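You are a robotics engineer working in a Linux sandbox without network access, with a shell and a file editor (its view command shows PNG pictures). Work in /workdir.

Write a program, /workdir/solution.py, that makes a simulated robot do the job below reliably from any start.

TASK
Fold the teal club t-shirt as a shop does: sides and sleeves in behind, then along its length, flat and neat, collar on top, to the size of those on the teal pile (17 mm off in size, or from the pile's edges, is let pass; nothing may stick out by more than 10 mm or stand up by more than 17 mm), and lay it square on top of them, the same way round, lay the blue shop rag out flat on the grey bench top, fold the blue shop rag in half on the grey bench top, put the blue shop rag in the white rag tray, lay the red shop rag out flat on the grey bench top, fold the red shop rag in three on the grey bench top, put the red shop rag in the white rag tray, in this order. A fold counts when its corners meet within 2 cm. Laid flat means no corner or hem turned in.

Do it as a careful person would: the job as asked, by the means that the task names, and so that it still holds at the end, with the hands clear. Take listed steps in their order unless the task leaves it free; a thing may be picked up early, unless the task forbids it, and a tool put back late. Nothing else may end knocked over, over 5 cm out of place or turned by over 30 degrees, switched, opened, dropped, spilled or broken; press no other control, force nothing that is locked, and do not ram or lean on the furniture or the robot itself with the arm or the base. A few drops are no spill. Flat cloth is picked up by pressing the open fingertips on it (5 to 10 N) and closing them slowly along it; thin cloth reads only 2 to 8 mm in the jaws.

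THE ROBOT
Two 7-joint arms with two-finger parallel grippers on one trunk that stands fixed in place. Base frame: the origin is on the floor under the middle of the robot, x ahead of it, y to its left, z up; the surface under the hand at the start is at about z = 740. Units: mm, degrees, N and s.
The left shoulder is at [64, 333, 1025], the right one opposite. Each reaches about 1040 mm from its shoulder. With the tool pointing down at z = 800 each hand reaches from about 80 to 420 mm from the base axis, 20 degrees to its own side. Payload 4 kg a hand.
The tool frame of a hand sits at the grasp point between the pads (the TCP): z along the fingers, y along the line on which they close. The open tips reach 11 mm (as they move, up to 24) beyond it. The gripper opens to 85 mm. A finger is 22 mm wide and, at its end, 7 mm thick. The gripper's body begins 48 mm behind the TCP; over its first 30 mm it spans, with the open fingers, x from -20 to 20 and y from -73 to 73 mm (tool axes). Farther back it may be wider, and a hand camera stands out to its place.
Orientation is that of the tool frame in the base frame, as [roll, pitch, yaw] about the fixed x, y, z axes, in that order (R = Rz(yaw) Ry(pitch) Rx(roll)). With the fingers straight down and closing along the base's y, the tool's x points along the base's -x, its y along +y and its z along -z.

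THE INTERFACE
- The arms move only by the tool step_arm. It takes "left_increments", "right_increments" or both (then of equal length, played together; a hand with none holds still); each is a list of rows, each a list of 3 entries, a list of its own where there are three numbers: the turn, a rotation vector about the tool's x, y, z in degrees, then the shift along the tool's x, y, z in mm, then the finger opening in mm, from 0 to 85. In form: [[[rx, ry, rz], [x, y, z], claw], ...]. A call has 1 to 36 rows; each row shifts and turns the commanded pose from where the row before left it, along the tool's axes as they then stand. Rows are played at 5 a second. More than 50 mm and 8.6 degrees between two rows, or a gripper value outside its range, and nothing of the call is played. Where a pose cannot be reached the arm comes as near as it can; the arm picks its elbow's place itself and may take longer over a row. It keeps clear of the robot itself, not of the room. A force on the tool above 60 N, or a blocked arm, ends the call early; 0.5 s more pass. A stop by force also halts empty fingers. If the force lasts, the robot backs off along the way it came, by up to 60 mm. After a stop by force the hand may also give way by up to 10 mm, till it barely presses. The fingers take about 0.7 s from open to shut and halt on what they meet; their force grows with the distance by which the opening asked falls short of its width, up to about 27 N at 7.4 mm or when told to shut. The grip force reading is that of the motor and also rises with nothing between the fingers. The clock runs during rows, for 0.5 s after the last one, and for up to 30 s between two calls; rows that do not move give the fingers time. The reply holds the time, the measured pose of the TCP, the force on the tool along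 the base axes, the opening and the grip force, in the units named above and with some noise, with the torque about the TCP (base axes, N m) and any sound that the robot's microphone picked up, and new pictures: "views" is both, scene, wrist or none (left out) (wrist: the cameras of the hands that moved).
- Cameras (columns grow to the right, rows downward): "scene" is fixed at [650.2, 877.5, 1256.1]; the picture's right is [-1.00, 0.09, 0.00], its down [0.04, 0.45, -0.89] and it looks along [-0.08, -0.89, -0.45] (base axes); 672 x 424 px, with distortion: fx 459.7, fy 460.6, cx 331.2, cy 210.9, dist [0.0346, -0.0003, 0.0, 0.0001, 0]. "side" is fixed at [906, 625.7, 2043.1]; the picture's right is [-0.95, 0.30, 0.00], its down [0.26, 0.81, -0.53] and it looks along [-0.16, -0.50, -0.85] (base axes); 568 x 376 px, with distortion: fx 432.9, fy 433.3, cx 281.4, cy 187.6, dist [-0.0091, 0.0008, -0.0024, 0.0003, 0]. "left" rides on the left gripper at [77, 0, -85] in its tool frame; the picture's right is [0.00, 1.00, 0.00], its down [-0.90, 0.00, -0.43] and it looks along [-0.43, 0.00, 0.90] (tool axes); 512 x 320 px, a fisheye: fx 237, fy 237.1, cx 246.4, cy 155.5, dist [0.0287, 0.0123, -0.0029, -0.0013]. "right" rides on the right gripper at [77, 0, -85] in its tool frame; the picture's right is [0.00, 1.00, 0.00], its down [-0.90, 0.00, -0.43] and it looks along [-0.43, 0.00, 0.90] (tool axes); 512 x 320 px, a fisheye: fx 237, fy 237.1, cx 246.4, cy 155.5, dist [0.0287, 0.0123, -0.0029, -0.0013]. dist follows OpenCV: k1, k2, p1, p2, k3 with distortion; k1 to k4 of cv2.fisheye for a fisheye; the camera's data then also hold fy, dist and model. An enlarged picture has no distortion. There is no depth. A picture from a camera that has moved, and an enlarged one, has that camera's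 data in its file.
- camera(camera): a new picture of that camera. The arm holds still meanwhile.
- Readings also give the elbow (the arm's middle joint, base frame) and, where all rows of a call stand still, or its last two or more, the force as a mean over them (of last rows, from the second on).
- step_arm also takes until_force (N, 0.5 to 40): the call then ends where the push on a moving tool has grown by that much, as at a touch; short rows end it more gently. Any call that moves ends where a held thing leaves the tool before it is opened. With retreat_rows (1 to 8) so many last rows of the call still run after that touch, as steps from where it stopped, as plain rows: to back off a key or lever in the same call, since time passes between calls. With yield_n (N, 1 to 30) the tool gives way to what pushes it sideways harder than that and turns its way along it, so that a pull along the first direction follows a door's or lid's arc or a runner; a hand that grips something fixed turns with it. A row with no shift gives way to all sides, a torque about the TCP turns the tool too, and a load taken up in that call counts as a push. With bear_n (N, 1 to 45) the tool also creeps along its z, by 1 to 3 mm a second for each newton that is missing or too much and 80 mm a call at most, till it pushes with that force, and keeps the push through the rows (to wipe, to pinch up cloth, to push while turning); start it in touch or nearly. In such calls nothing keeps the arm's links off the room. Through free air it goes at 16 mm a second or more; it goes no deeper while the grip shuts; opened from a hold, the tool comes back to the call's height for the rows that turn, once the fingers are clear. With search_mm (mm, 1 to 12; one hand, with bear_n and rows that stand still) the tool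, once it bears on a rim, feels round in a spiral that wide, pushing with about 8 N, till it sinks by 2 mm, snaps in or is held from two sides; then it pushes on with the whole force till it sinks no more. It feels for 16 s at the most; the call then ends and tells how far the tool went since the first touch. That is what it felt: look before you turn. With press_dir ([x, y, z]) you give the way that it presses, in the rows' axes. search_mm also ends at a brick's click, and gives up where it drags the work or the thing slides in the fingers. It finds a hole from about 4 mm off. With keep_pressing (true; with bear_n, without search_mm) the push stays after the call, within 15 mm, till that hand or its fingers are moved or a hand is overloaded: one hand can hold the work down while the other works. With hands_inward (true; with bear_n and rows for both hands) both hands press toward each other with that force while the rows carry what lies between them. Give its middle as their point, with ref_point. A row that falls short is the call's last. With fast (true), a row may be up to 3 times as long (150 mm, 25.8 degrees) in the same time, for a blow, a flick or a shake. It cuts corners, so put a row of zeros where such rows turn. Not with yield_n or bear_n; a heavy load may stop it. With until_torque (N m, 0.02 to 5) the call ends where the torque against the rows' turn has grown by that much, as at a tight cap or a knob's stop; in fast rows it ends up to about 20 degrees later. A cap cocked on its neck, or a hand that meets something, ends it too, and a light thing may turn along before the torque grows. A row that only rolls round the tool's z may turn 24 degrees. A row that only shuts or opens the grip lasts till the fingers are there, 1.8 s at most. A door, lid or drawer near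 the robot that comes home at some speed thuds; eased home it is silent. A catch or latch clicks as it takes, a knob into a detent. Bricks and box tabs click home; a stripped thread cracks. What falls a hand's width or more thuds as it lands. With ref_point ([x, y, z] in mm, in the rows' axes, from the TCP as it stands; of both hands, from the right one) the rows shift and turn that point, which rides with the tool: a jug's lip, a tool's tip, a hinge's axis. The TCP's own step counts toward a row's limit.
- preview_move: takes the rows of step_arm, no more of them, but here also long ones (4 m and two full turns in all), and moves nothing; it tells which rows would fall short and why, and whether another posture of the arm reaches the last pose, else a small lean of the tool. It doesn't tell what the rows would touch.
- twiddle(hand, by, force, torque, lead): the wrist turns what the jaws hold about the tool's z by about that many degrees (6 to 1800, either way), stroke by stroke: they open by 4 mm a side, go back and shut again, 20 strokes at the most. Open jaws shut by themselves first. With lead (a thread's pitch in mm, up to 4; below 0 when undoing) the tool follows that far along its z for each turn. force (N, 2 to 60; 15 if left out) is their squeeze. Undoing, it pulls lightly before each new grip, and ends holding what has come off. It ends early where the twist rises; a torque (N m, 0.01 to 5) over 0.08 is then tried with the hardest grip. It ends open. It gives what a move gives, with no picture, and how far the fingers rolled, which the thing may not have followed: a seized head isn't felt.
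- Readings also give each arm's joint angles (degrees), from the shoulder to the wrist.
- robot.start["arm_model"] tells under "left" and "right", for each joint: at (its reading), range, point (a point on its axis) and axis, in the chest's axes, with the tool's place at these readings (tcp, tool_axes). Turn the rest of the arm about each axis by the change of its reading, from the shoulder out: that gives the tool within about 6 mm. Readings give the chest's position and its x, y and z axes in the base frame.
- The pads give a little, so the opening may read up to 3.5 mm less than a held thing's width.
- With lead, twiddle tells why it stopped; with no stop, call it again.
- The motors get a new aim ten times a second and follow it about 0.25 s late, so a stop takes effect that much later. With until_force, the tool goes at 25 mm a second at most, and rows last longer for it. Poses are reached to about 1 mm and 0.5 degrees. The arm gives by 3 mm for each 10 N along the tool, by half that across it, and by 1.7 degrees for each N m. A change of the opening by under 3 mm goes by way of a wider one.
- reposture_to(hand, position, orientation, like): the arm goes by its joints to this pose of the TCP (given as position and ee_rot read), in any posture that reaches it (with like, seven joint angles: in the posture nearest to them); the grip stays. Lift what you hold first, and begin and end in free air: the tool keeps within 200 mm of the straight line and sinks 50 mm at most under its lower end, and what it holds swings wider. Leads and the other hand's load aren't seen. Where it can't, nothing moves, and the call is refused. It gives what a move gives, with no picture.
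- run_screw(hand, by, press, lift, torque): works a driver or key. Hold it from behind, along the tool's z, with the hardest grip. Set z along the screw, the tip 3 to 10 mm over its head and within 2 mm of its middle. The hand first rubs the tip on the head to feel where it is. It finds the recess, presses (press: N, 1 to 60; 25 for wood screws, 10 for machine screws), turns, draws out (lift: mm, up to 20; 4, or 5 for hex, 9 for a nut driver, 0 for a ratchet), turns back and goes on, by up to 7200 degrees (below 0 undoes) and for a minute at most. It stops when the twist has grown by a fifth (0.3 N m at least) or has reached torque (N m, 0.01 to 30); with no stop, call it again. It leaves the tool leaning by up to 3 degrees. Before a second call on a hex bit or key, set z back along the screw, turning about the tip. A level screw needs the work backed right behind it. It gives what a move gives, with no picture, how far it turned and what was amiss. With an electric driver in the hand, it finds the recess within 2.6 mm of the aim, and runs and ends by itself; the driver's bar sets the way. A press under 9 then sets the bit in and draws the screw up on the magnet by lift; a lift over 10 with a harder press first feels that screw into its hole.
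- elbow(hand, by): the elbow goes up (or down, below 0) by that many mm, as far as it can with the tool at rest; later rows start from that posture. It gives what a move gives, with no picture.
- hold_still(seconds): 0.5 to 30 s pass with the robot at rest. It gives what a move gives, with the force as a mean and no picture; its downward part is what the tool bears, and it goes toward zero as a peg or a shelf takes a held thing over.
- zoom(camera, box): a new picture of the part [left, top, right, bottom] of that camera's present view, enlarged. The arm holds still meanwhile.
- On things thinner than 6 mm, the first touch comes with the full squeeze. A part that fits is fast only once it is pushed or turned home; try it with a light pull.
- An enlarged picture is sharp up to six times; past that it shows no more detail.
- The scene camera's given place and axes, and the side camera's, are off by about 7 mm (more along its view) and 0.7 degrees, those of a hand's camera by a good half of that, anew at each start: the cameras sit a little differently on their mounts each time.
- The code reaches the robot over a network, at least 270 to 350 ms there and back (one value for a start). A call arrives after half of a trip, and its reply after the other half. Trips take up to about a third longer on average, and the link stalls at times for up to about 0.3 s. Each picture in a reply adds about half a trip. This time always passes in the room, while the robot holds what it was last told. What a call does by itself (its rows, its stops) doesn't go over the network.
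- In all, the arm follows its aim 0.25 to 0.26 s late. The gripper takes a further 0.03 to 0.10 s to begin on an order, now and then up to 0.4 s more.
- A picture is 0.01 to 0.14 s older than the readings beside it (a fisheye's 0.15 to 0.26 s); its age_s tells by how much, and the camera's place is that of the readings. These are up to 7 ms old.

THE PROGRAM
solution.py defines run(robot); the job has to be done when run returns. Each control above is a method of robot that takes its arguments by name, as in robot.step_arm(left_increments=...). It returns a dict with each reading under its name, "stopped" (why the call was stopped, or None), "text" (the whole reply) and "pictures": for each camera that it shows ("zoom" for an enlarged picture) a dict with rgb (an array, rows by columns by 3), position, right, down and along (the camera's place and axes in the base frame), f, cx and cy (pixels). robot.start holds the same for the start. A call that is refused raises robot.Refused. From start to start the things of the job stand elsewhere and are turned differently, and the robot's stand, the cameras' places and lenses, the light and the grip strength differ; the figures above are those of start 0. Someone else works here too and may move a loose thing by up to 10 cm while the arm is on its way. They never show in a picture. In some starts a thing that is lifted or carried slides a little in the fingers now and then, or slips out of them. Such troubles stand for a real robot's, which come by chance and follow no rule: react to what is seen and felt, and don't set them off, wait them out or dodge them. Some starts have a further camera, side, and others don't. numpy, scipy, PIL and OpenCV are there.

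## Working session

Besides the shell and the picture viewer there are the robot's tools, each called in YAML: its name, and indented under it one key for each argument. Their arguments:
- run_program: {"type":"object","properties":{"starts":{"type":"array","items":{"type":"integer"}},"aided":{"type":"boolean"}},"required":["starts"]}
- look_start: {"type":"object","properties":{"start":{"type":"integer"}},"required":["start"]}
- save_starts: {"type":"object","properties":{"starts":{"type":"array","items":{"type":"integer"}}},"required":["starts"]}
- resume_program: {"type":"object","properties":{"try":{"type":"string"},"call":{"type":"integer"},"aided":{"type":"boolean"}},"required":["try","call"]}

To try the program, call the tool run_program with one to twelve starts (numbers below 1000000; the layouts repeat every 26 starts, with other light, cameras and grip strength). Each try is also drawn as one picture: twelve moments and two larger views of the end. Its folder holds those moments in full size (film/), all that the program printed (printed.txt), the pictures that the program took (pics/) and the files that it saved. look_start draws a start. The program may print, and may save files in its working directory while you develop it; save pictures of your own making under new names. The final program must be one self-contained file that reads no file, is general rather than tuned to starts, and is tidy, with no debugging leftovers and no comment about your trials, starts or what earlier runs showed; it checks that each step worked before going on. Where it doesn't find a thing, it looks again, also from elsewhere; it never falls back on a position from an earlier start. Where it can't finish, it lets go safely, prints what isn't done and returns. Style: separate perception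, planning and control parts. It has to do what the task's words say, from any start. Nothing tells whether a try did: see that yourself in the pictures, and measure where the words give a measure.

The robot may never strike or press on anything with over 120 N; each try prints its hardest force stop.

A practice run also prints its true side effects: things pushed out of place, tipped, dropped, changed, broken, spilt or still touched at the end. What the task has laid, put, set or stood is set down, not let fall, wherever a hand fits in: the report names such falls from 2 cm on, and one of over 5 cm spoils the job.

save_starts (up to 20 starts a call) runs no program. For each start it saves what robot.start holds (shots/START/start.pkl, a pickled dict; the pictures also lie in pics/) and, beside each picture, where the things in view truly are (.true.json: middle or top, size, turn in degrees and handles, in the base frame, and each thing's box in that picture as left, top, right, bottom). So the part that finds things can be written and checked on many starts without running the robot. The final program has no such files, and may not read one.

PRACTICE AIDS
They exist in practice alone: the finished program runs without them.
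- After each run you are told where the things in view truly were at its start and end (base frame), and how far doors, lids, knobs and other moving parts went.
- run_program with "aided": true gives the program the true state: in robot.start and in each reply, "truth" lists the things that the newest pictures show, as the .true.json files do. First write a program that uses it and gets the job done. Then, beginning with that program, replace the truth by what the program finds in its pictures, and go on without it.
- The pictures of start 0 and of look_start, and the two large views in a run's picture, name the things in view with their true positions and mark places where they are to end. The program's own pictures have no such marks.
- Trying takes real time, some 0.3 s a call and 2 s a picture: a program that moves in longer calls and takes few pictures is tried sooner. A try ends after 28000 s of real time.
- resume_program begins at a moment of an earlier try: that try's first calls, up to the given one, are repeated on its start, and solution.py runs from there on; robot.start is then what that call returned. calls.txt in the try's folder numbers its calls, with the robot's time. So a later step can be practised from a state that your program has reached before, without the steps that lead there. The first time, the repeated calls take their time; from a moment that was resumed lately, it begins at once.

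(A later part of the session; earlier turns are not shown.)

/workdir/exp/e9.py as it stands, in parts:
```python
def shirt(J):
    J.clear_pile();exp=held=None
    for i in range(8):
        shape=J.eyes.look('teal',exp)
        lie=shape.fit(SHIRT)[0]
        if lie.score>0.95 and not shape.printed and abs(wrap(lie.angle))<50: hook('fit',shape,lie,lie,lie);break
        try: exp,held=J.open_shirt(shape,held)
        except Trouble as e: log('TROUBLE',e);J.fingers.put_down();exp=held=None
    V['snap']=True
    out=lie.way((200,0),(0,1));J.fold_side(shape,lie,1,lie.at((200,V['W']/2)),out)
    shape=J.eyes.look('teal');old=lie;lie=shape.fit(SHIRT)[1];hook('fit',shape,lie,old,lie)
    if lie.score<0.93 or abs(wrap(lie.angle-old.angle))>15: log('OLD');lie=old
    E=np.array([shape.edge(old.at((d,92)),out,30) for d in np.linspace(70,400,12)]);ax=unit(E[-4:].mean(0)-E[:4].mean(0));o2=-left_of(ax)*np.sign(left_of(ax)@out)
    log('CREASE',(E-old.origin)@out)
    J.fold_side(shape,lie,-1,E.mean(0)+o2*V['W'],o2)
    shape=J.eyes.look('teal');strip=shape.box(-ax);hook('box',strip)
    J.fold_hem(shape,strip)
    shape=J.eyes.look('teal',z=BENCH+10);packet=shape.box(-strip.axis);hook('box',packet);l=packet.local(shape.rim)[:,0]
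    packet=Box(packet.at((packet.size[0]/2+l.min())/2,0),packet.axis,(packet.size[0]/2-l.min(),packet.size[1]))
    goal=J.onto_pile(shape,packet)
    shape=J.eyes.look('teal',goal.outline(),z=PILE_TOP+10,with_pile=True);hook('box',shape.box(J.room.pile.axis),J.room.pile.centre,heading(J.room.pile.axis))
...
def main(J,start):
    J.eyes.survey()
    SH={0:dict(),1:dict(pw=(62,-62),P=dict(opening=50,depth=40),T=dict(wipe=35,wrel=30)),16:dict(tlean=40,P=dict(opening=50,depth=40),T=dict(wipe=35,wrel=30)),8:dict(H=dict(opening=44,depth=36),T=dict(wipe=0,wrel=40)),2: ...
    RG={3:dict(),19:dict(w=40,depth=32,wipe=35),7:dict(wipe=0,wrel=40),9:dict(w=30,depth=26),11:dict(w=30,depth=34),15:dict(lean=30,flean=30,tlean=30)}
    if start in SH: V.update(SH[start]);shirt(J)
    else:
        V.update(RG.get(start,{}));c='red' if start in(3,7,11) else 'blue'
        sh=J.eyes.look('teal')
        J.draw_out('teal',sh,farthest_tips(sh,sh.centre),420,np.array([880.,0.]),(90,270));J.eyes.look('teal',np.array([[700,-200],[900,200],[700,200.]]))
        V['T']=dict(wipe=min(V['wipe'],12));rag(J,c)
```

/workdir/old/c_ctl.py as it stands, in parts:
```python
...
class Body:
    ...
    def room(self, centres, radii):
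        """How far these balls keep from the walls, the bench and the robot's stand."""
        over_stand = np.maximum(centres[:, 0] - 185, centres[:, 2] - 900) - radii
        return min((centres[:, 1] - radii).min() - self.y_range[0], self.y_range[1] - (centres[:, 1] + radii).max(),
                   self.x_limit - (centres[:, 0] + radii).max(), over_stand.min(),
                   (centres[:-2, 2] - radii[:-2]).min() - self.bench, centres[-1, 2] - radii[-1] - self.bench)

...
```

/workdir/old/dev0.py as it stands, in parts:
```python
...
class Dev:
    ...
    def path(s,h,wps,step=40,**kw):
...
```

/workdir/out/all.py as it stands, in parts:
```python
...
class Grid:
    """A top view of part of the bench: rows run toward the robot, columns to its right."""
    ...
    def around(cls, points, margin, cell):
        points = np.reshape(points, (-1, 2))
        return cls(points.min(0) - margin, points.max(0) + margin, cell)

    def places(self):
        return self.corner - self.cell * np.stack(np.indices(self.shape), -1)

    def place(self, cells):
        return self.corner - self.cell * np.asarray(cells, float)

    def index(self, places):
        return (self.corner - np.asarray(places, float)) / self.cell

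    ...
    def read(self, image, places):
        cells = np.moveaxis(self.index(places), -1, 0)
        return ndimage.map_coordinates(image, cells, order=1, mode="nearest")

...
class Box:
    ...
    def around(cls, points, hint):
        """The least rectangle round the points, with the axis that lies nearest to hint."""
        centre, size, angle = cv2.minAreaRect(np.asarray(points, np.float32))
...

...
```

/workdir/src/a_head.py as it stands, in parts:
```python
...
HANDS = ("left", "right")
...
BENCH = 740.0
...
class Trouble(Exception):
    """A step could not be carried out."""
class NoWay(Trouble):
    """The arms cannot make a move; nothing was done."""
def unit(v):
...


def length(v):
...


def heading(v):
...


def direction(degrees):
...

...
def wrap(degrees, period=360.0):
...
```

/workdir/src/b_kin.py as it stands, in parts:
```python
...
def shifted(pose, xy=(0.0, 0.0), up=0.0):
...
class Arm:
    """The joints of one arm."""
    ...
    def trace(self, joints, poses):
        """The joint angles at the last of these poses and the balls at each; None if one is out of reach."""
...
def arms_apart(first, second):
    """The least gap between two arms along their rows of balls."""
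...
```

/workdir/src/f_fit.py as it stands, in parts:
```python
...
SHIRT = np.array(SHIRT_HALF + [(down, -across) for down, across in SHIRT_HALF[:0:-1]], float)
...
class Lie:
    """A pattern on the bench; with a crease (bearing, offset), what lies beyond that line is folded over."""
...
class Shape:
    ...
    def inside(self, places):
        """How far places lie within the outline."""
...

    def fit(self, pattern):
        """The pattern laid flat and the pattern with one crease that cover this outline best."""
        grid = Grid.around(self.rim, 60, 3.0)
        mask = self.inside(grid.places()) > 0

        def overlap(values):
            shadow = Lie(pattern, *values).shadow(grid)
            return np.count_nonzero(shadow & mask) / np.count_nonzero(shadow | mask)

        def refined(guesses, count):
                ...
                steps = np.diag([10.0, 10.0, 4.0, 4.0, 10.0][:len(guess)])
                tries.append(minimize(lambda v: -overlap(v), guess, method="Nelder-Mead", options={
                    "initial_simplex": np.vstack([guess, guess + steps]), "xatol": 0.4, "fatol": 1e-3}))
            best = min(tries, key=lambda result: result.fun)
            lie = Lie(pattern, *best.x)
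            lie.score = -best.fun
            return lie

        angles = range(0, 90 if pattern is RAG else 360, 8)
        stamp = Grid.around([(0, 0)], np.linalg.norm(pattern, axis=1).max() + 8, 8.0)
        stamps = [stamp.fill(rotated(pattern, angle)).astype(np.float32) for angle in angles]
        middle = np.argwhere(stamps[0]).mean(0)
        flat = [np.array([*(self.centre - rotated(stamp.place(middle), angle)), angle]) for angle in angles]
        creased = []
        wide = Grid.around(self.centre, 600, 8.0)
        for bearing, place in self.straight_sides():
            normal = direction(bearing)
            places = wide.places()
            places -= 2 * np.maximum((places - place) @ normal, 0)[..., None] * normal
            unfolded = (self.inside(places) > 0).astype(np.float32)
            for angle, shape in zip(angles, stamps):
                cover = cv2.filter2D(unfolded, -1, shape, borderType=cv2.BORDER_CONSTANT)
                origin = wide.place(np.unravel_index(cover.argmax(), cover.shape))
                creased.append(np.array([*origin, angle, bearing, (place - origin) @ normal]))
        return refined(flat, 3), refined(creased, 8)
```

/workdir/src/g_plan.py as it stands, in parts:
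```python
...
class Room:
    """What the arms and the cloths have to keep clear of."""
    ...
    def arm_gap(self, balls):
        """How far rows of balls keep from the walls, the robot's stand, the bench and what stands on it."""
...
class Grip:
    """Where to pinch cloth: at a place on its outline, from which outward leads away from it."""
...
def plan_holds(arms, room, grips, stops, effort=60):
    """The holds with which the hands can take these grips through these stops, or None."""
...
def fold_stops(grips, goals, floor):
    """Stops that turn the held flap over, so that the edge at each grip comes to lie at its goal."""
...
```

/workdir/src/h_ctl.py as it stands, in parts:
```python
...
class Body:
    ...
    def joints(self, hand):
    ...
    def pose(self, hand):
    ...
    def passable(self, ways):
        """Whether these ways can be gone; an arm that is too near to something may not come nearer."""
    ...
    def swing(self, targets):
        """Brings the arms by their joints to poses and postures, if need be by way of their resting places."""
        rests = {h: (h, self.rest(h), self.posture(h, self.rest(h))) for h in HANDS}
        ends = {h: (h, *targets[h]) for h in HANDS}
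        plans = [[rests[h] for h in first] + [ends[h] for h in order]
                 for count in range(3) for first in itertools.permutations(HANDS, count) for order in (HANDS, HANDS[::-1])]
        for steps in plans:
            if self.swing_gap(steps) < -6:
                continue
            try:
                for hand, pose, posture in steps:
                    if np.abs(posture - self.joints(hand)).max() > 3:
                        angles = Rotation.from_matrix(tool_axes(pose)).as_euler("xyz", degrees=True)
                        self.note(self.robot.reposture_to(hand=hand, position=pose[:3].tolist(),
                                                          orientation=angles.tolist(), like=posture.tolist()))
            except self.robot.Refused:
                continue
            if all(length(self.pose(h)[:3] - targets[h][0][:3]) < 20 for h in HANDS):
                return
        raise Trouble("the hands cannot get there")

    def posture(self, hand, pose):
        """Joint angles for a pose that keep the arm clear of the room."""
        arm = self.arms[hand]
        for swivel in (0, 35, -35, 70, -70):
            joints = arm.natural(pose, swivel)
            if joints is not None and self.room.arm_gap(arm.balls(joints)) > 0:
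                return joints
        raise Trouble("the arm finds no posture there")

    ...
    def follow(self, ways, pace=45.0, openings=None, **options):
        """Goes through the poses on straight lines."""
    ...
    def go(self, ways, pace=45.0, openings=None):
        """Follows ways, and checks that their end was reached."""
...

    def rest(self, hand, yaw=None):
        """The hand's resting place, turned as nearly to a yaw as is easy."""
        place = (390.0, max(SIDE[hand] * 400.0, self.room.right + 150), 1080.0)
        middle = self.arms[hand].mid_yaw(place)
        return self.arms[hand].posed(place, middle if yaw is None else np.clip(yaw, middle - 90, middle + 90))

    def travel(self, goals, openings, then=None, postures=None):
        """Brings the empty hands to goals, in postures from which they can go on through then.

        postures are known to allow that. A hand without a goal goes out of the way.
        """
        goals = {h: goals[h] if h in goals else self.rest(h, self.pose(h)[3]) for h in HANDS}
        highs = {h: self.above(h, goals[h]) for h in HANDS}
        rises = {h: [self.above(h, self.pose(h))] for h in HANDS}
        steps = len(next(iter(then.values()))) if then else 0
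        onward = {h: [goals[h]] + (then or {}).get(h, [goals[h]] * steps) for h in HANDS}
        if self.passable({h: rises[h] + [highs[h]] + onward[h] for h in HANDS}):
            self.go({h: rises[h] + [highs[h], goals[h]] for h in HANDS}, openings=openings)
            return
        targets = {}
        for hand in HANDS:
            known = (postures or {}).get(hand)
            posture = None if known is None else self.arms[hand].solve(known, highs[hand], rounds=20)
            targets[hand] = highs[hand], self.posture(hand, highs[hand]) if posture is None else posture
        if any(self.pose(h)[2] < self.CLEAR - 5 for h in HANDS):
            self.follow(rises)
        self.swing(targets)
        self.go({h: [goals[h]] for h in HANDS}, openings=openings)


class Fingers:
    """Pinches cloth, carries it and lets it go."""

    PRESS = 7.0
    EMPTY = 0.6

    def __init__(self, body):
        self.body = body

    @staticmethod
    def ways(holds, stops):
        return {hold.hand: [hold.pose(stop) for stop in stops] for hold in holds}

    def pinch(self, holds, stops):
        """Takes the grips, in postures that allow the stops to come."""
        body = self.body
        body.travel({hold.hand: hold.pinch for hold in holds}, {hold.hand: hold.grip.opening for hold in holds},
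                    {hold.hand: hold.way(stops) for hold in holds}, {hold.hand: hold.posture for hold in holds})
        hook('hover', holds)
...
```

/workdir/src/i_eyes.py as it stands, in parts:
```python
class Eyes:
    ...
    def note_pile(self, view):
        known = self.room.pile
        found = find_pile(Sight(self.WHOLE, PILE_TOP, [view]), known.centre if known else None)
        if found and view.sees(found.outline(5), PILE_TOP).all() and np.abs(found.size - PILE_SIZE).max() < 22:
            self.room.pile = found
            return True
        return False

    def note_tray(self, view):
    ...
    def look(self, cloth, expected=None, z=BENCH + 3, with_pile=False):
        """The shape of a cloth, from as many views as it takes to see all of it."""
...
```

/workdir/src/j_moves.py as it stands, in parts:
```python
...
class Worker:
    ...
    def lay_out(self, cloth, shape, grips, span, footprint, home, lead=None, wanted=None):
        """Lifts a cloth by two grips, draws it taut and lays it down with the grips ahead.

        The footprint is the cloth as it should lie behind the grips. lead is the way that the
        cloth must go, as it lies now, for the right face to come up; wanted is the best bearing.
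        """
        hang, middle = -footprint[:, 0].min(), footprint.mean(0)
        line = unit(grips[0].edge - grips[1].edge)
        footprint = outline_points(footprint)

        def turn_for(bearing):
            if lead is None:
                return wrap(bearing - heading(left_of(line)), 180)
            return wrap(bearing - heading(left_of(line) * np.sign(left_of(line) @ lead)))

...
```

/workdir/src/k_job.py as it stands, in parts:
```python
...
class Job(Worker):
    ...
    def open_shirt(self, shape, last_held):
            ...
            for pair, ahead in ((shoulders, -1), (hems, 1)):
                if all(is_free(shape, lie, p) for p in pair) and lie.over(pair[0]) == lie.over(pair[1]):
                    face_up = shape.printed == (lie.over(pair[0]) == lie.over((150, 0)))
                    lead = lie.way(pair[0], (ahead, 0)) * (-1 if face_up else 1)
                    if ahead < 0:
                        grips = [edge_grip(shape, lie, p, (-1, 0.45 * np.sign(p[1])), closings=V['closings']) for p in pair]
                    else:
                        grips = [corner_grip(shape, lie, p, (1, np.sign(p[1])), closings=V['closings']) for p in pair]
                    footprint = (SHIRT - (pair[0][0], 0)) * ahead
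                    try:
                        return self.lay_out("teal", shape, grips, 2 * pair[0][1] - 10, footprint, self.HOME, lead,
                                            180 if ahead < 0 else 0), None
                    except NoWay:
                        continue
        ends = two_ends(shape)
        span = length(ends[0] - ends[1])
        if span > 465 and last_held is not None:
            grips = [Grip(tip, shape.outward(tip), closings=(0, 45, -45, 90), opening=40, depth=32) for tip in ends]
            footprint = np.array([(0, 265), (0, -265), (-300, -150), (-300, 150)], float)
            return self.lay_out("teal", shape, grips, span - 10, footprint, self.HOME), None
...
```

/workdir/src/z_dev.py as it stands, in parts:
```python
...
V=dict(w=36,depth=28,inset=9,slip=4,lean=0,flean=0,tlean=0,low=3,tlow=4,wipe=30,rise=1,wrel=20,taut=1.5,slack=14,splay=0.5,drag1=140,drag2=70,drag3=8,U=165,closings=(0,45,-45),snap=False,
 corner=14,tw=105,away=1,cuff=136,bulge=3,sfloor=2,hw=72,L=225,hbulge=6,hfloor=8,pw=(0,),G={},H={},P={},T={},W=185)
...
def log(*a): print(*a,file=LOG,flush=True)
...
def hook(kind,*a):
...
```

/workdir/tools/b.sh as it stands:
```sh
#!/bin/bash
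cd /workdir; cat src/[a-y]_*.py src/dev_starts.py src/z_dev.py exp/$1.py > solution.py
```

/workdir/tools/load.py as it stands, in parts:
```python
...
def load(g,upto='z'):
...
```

```bash
cd /workdir; python3 - <<'E'
def sub(f,a,b):
    s=open(f).read();assert a in s,(f,a[:60]);open(f,'w').write(s.replace(a,b,1))
def between(f,a,b,new):
    s=open(f).read();i=s.index(a);k=s.index(b,i) if b else len(s);open(f,'w').write(s[:i]+new+s[k:])
sub('src/h_ctl.py','''                return
        raise Trouble("the hands cannot get there")
''','''                return True
        return False
''')
between('src/h_ctl.py','''        targets = {}
        for hand in HANDS:
            known''','class Fingers','''        if any(self.pose(h)[2] < self.CLEAR - 5 for h in HANDS):
            self.follow(rises)
            parting = {h: [self.aside(h, self.pose(h), 130)] for h in HANDS}
            if arms_apart(*(self.arms[h].balls(self.joints(h)) for h in HANDS)) < 60 and self.passable(parting):
                self.follow(parting)
        wanted = {h: (postures or {}).get(h) for h in HANDS}
        for spread in (0, 130, 260):
            targets, balls = {}, []
            for hand in HANDS:
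                known, start = wanted[hand], goals[hand]
                if known is None:
                    known, start = self.posture(hand, highs[hand]), highs[hand]
                wait = self.aside(hand, highs[hand], spread)
                traced = self.arms[hand].trace(known, [*np.linspace(start, highs[hand], 4), *np.linspace(highs[hand], wait, 6)])
                if traced and self.room.arm_gap(traced[1]) > -6:
                    targets[hand] = wait, traced[0]
                    balls.append(traced[1])
            if len(targets) == 2 and arms_apart(*balls) > -8 and self.swing(targets):
                self.go({h: [highs[h], goals[h]] for h in HANDS}, openings=openings)
                return
        raise NoWay("the hands cannot get there")


''')
sub('src/h_ctl.py','''    def rest(self''','''    def aside(self, hand, pose, by):
        """A pose drawn back toward the hand's resting place."""
        way = self.rest(hand)[:2] - pose[:2]
        return shifted(pose, unit(way) * min(by, length(way)))

    def rest(self''')
sub('src/h_ctl.py','raise Trouble("the arm finds no posture there")','raise NoWay("the arm finds no posture there")')
E
cat > tools/t_map.py <<'E'
import sys;sys.path.insert(0,'tools');from load import load;load(globals())
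import pickle
exec(open('src/z_dev.py').read().split('NAMES=')[0])
s=pickle.load(open('shots/0/start.pkl','rb'));arms={h:Arm(s['arm_model'][h],np.array(s['chest position'])) for h in HANDS};room=Room();room.right=-530
def cost(grips,goals):
    st=fold_stops(grips,goals,BENCH+2);H=plan_holds(arms,room,grips,st)
    if not H: return 99
    return max(max(length(h.pinch[4:]),length(h.pose(st[-1])[4:])) for h in H)
for ang in eval(sys.argv[1]):
  print('angle',ang)
  for cx in (460,520,580):
    row=[]
    for cy in (-40,40,120,200):
        lie=Lie(SHIRT,*(np.array([cx,cy])-215*direction(ang)),ang);c=[]
        for side in(1,-1):
            o=lie.way((200,0),(0,side));G=[Grip(lie.spread((d,side*a)),o,closings=(0,25,-25)) for d,a in((136,231),(415,157))]
            c.append(cost(G,[lie.spread((d,side*(184-a))) for d,a in((136,231),(415,157))]))
        o=direction(ang);c.append(cost([Grip(lie.spread((431,a)),o) for a in(72,-72)],[lie.spread((27,a)) for a in(72,-72)]))
        row.append('%2d %2d %2d'%tuple(c))
    print(' ',cx,' | '.join(row),flush=True)
E
(python3 tools/t_map.py '(-90,-70,-45,-22,0)' > out/a.txt &  python3 tools/t_map.py '(22,45,70,90,180)' > out/b.txt; wait); cat out/a.txt out/b.txt
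```

```text
angle -90
  460  0 30 99 |  0 30 99 |  0 30 99 |  0 30 99
  520 15  0 45 |  0  0 99 |  0  0 99 |  0 15 99
  580 30  0 45 | 15  0 45 | 15  0 45 | 15  0 99
angle -70
  460  0 14 25 |  0 14 25 |  0 15 25 | 15 15 25
  520  0  0 29 |  0  0 30 | 15  0 25 | 29  0 25
  580 15  0 30 | 30  0 99 | 45  0 30 | 99  0 30
angle -45
  460  0  0 30 | 14  0 25 | 14  0 25 | 45  0 25
  520 14  0 99 | 29  0 30 | 45  0 30 | 99  0 25
  580 29  0 45 | 45  0 30 | 99  0 30 | 99  3 30
angle -22
  460 15  0 25 | 30  0 25 | 30  0 25 | 45  0 25
  520 30  0 30 | 30  0 25 | 45  0  0 | 99  9 25
  580 30  0 99 | 45  6 45 | 99  9 30 | 99 18 30
angle 0
  460 25 25  0 | 25 25  0 | 30 25  0 | 45 15 25
  520 25 25 15 | 25 25 15 | 25 25 30 | 30 25 45
  580 30 45 30 | 45 30 30 | 45 32 30 | 45 25 30
angle 22
  460  0 29 25 |  0 14 25 |  0  0 25 | 99  0 29
  520  0 45 15 |  0 29 30 |  0 14 29 | 25 25 45
  580  6 45 45 |  0 45 99 | 25 29 99 | 29 25 99
angle 45
  460  0 15 25 |  0  0 29 |  0  0 45 |  0  0 99
  520  0 30 29 |  0 15 45 |  0 15 99 |  0  0 99
  580  0 45 45 |  0 30 45 |  0 29 99 |  0 29 99
angle 70
  460 15  0 25 | 15  0 25 | 15  0 30 | 15  0 99
  520  0  0 29 |  0  0 29 |  0  0 30 |  0 15 99
  580  0 30 99 |  0 30 30 |  0 15 45 |  0 30 99
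angle 90
  460 30  0 99 | 30  0 45 | 30 15 45 | 30 30 30
  520  0  0 99 |  0 15 45 |  0 30 45 |  0 45 30
  580  0 15 45 |  0 30 45 |  0 30 30 |  0 45 30
angle 180
  460  0  0  0 |  0  0  0 |  0  0 15 |  0 25 45
  520  0  0  0 |  0  0  0 |  0  0  6 |  0 30 12
  580  0 25  9 | 25  0  9 | 12  0 15 | 15 15 21
```

```bash
cd /workdir; python3 - <<'E'
def sub(f,a,b):
    s=open(f).read();assert a in s,(f,a[:60]);open(f,'w').write(s.replace(a,b,1))
sub('src/j_moves.py','hang, middle = -footprint[:, 0].min(), footprint.mean(0)','hang, middle = -footprint[:, 0].min(), (footprint.min(0) + footprint.max(0)) / 2')
sub('src/k_job.py','''footprint, self.HOME, lead,
                                            180 if ahead < 0 else 0), None''','''footprint, self.HOME - (50, -20), lead,
                                            180 * (V['far'] != (ahead < 0))), None''')
sub('src/z_dev.py','W=185)','W=185,far=False)')
sub('exp/e9.py','abs(wrap(lie.angle))<50',"abs(wrap(lie.angle-180*V['far']))<50")
sub('exp/e9.py',"SH={0:dict(),","SH={0:dict(far=True),")
sub('exp/e9.py',"8:dict(H=","8:dict(far=True,H=")
sub('exp/e9.py',"2:dict(flean","2:dict(far=True,flean")
E
tools/b.sh e9; cat > tools/m.sh <<'E'
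#!/bin/bash
cd /workdir
one(){ timeout 400 python3 tools/mock.py $1 $FLIP 2>&1 | tail -1 | tr '\n' ' '; echo "plans $(grep -c PLAN out/mock_$1/log.txt) repo $(grep -c reposture out/mock_$1/log.txt)"; grep -E "TROUBLE|Error|^Trouble|^NoWay${MORE}" out/mock_$1/log.txt | head -${N:-6} | cut -c1-200; }
export -f one; printf '%s\n' "$@" | xargs -P2 -I{} bash -c 'one {} > out/m_{}.txt'; for s in "$@"; do cat out/m_$s.txt; done
E
chmod +x tools/m.sh; MORE='|PLAN tr' tools/m.sh 0 1 16 8 2 5 3 19
```

```text
start 0 sim 300 s, real 22 s plans 10 repo 4
PLAN transfer #101 l [490.  42.] [270.  -0.  -0.] -> [282. 413.] [103.  -3.  -1.]
start 1 sim 291 s, real 21 s plans 9 repo 6
PLAN transfer #102 l [447. -66.] [75.  0.  0.] -> [427. 521.] [98.  0.  0.]
start 16 sim 285 s, real 20 s plans 9 repo 4
PLAN transfer #100 l [494.  71.] [75.  0.  0.] -> [388. 462.] [103.  17.   0.]
start 8 sim 235 s, real 20 s plans 8 repo 0
NoWay: the hands cannot make the fold
start 2 sim 331 s, real 23 s plans 11 repo 4
PLAN transfer #114 l [492.  41.] [270.   0.  -0.] -> [319. 477.] [107.  12.  -3.]
start 5 sim 169 s, real 14 s plans 6 repo 2
NoWay: the hands cannot get there
start 3 sim 188 s, real 11 s plans 6 repo 2
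PLAN transfer #63 r [442. -64.] [269.  -0.  -0.] -> [ 341. -541.] [265.   0.   0.] l [445. 146.] [119.  -0.   0.] -> [ 360. -332.] [115.   2.  -5.]
start 19 sim 163 s, real 9 s plans 5 repo 2
PLAN transfer #51 r [452.  17.] [89.  0.  0.] -> [ 374. -306.] [89.  0.  0.] l [454. 227.] [89.  0.  0.] -> [376. -96.] [89.  0.  0.]
```

```bash
cd /workdir; for s in 8 5; do grep -E 'PLAN|FIT|BOX|line .* in' out/mock_$s/log.txt | cut -c1-200 | tail -14; done; cp out/mock_8/o08.jpg out/t.jpg; ls out/mock_8
```

```text
FIT flat 0.891 creased 0.892 False
PLAN lay_out #48 r [660. -19.] [246.  -0.  -0.] -> [660. -20.] [246.   0.   0.] l [660. 305.] [114.  -0.   0.] -> [660. 300.] [114.   0.   0.]
FIT flat 0.874 creased 0.874 False
PLAN lay_out #57 r [660. -19.] [246.  -0.  -0.] -> [660. -20.] [246.   0.   0.] l [660. 297.] [114.  -0.   0.] -> [660. 300.] [114.   0.   0.]
FIT flat 0.858 creased 0.968 False
PLAN lay_out #66 r [316. -15.] [137.  -0.   0.] -> [300. -12.] [137.   0.   0.] l [316. 297.] [227.  -0.  -0.] -> [300. 292.] [227.  -3.   0.]
FIT flat 0.991 creased 0.991 False
PLAN fold #75 l [590. -92.] [180.  -0.  -0.] -> [588. 171.] [180.   0.   0.] r [310. -18.] [180.  -0.  -0.] -> [310.  95.] [180.   0.   0.]
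FIT flat 0.991 creased 0.918 False
  File "/workdir/solution.py", line 1755, in run
  File "/workdir/solution.py", line 1800, in main
  File "/workdir/solution.py", line 1772, in shirt
  File "/workdir/solution.py", line 1665, in fold_side
  File "/workdir/solution.py", line 1515, in fold
FIT flat 0.690 creased 0.986 False
PLAN lay_out #41 l [609. 260.] [205.  -0.  -0.] -> [320. 180.] [246.   0.   0.] r [394.   9.] [254.  -0.  -0.] -> [ 320. -140.] [294.   0.   0.]
FIT flat 0.883 creased 0.990 False
PLAN lay_out #50 l [677. 178.] [136.  -0.   0.] -> [680. 172.] [135.   0.   0.] r [ 681. -136.] [226.  -0.  -0.] -> [ 680. -132.] [225.   0.   0.]
FIT flat 0.990 creased 0.990 False
PLAN fold #63 r [406. 242.] [180.  -0.  -0.] -> [407.   1.] [180.   0.   0.] l [671. 178.] [180.  -0.  -0.] -> [672.  69.] [180.   0. -25.]
  File "/workdir/solution.py", line 1755, in run
  File "/workdir/solution.py", line 1800, in main
  File "/workdir/solution.py", line 1767, in shirt
  File "/workdir/solution.py", line 1665, in fold_side
  File "/workdir/solution.py", line 1517, in fold
  File "/workdir/solution.py", line 1439, in move
  File "/workdir/solution.py", line 1212, in pinch
  File "/workdir/solution.py", line 1193, in travel
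log.txt
o01.jpg
o02.jpg
o03.jpg
o04.jpg
o05.jpg
o06.jpg
o07.jpg
o08.jpg
o09.jpg
o10.jpg
s01.pkl
s02.pkl
s03.pkl
s04.pkl
s05.pkl
s06.pkl
s07.pkl
s08.pkl
s09.pkl
s10.pkl
w01.jpg
w02.jpg
w03.jpg
```

```bash
cd /workdir; python3 - <<'E'
def sub(f,a,b):
    s=open(f).read();assert a in s,(f,a[:60]);open(f,'w').write(s.replace(a,b,1))
sub('src/h_ctl.py','''        for spread in (0, 130, 260):
            targets, balls = {}, []
            for hand in HANDS:
''','''        for spreads in sorted(itertools.product((0, 130, 260, 390), repeat=2), key=sum):
            targets, balls = {}, []
            for hand, spread in zip(HANDS, spreads):
''')
sub('exp/e9.py',"shape=J.eyes.look('teal');old=lie;lie=shape.fit(SHIRT)[1];hook('fit',shape,lie,old,lie)","shape=J.eyes.look('teal');old=lie;lie=shape.refit(SHIRT,[*old.origin,old.angle,heading(out),92]);hook('fit',shape,lie,old,lie)")
s=open('src/f_fit.py').read()
a=s.index('    def fit(self');b=s.index('        angles = range(0, 90')
s=s[:a]+'''    def refit(self, pattern, *guesses, count=1):
        """The lie that covers this outline best, found from the best few of these guesses."""
        grid = Grid.around(self.rim, 60, 3.0)
        mask = self.inside(grid.places()) > 0

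        def misfit(values):
            shadow = Lie(pattern, *values).shadow(grid)
            return -np.count_nonzero(shadow & mask) / np.count_nonzero(shadow | mask)

        tries = []
        for guess in sorted(guesses, key=misfit)[:count]:
            steps = np.diag([10.0, 10.0, 4.0, 4.0, 10.0][:len(guess)])
            tries.append(minimize(misfit, guess, method="Nelder-Mead", options={
                "initial_simplex": np.vstack([guess, guess + steps]), "xatol": 0.4, "fatol": 1e-3}))
        best = min(tries, key=lambda result: result.fun)
        lie = Lie(pattern, *best.x)
        lie.score = -best.fun
        return lie

    def fit(self, pattern):
        """The pattern laid flat and the pattern with one crease that cover this outline best."""
'''+s[b:].replace('return refined(flat, 3), refined(creased, 8)','return self.refit(pattern, *flat, count=3), self.refit(pattern, *creased, count=8)')
open('src/f_fit.py','w').write(s)
sub('src/k_job.py',"footprint = (SHIRT - (pair[0][0], 0)) * ahead","footprint = (SHIRT * (1, 1.08) - (pair[0][0], 0)) * ahead")
E
tools/b.sh e9; MORE='|PLAN tr' tools/m.sh 8 5
```

```text
start 8 sim 233 s, real 19 s plans 8 repo 0
NoWay: the hands cannot get there
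start 5 sim 279 s, real 19 s plans 9 repo 4
PLAN transfer #100 l [494.  48.] [105.  -0.   0.] -> [316. 404.] [85.  0.  0.]
```

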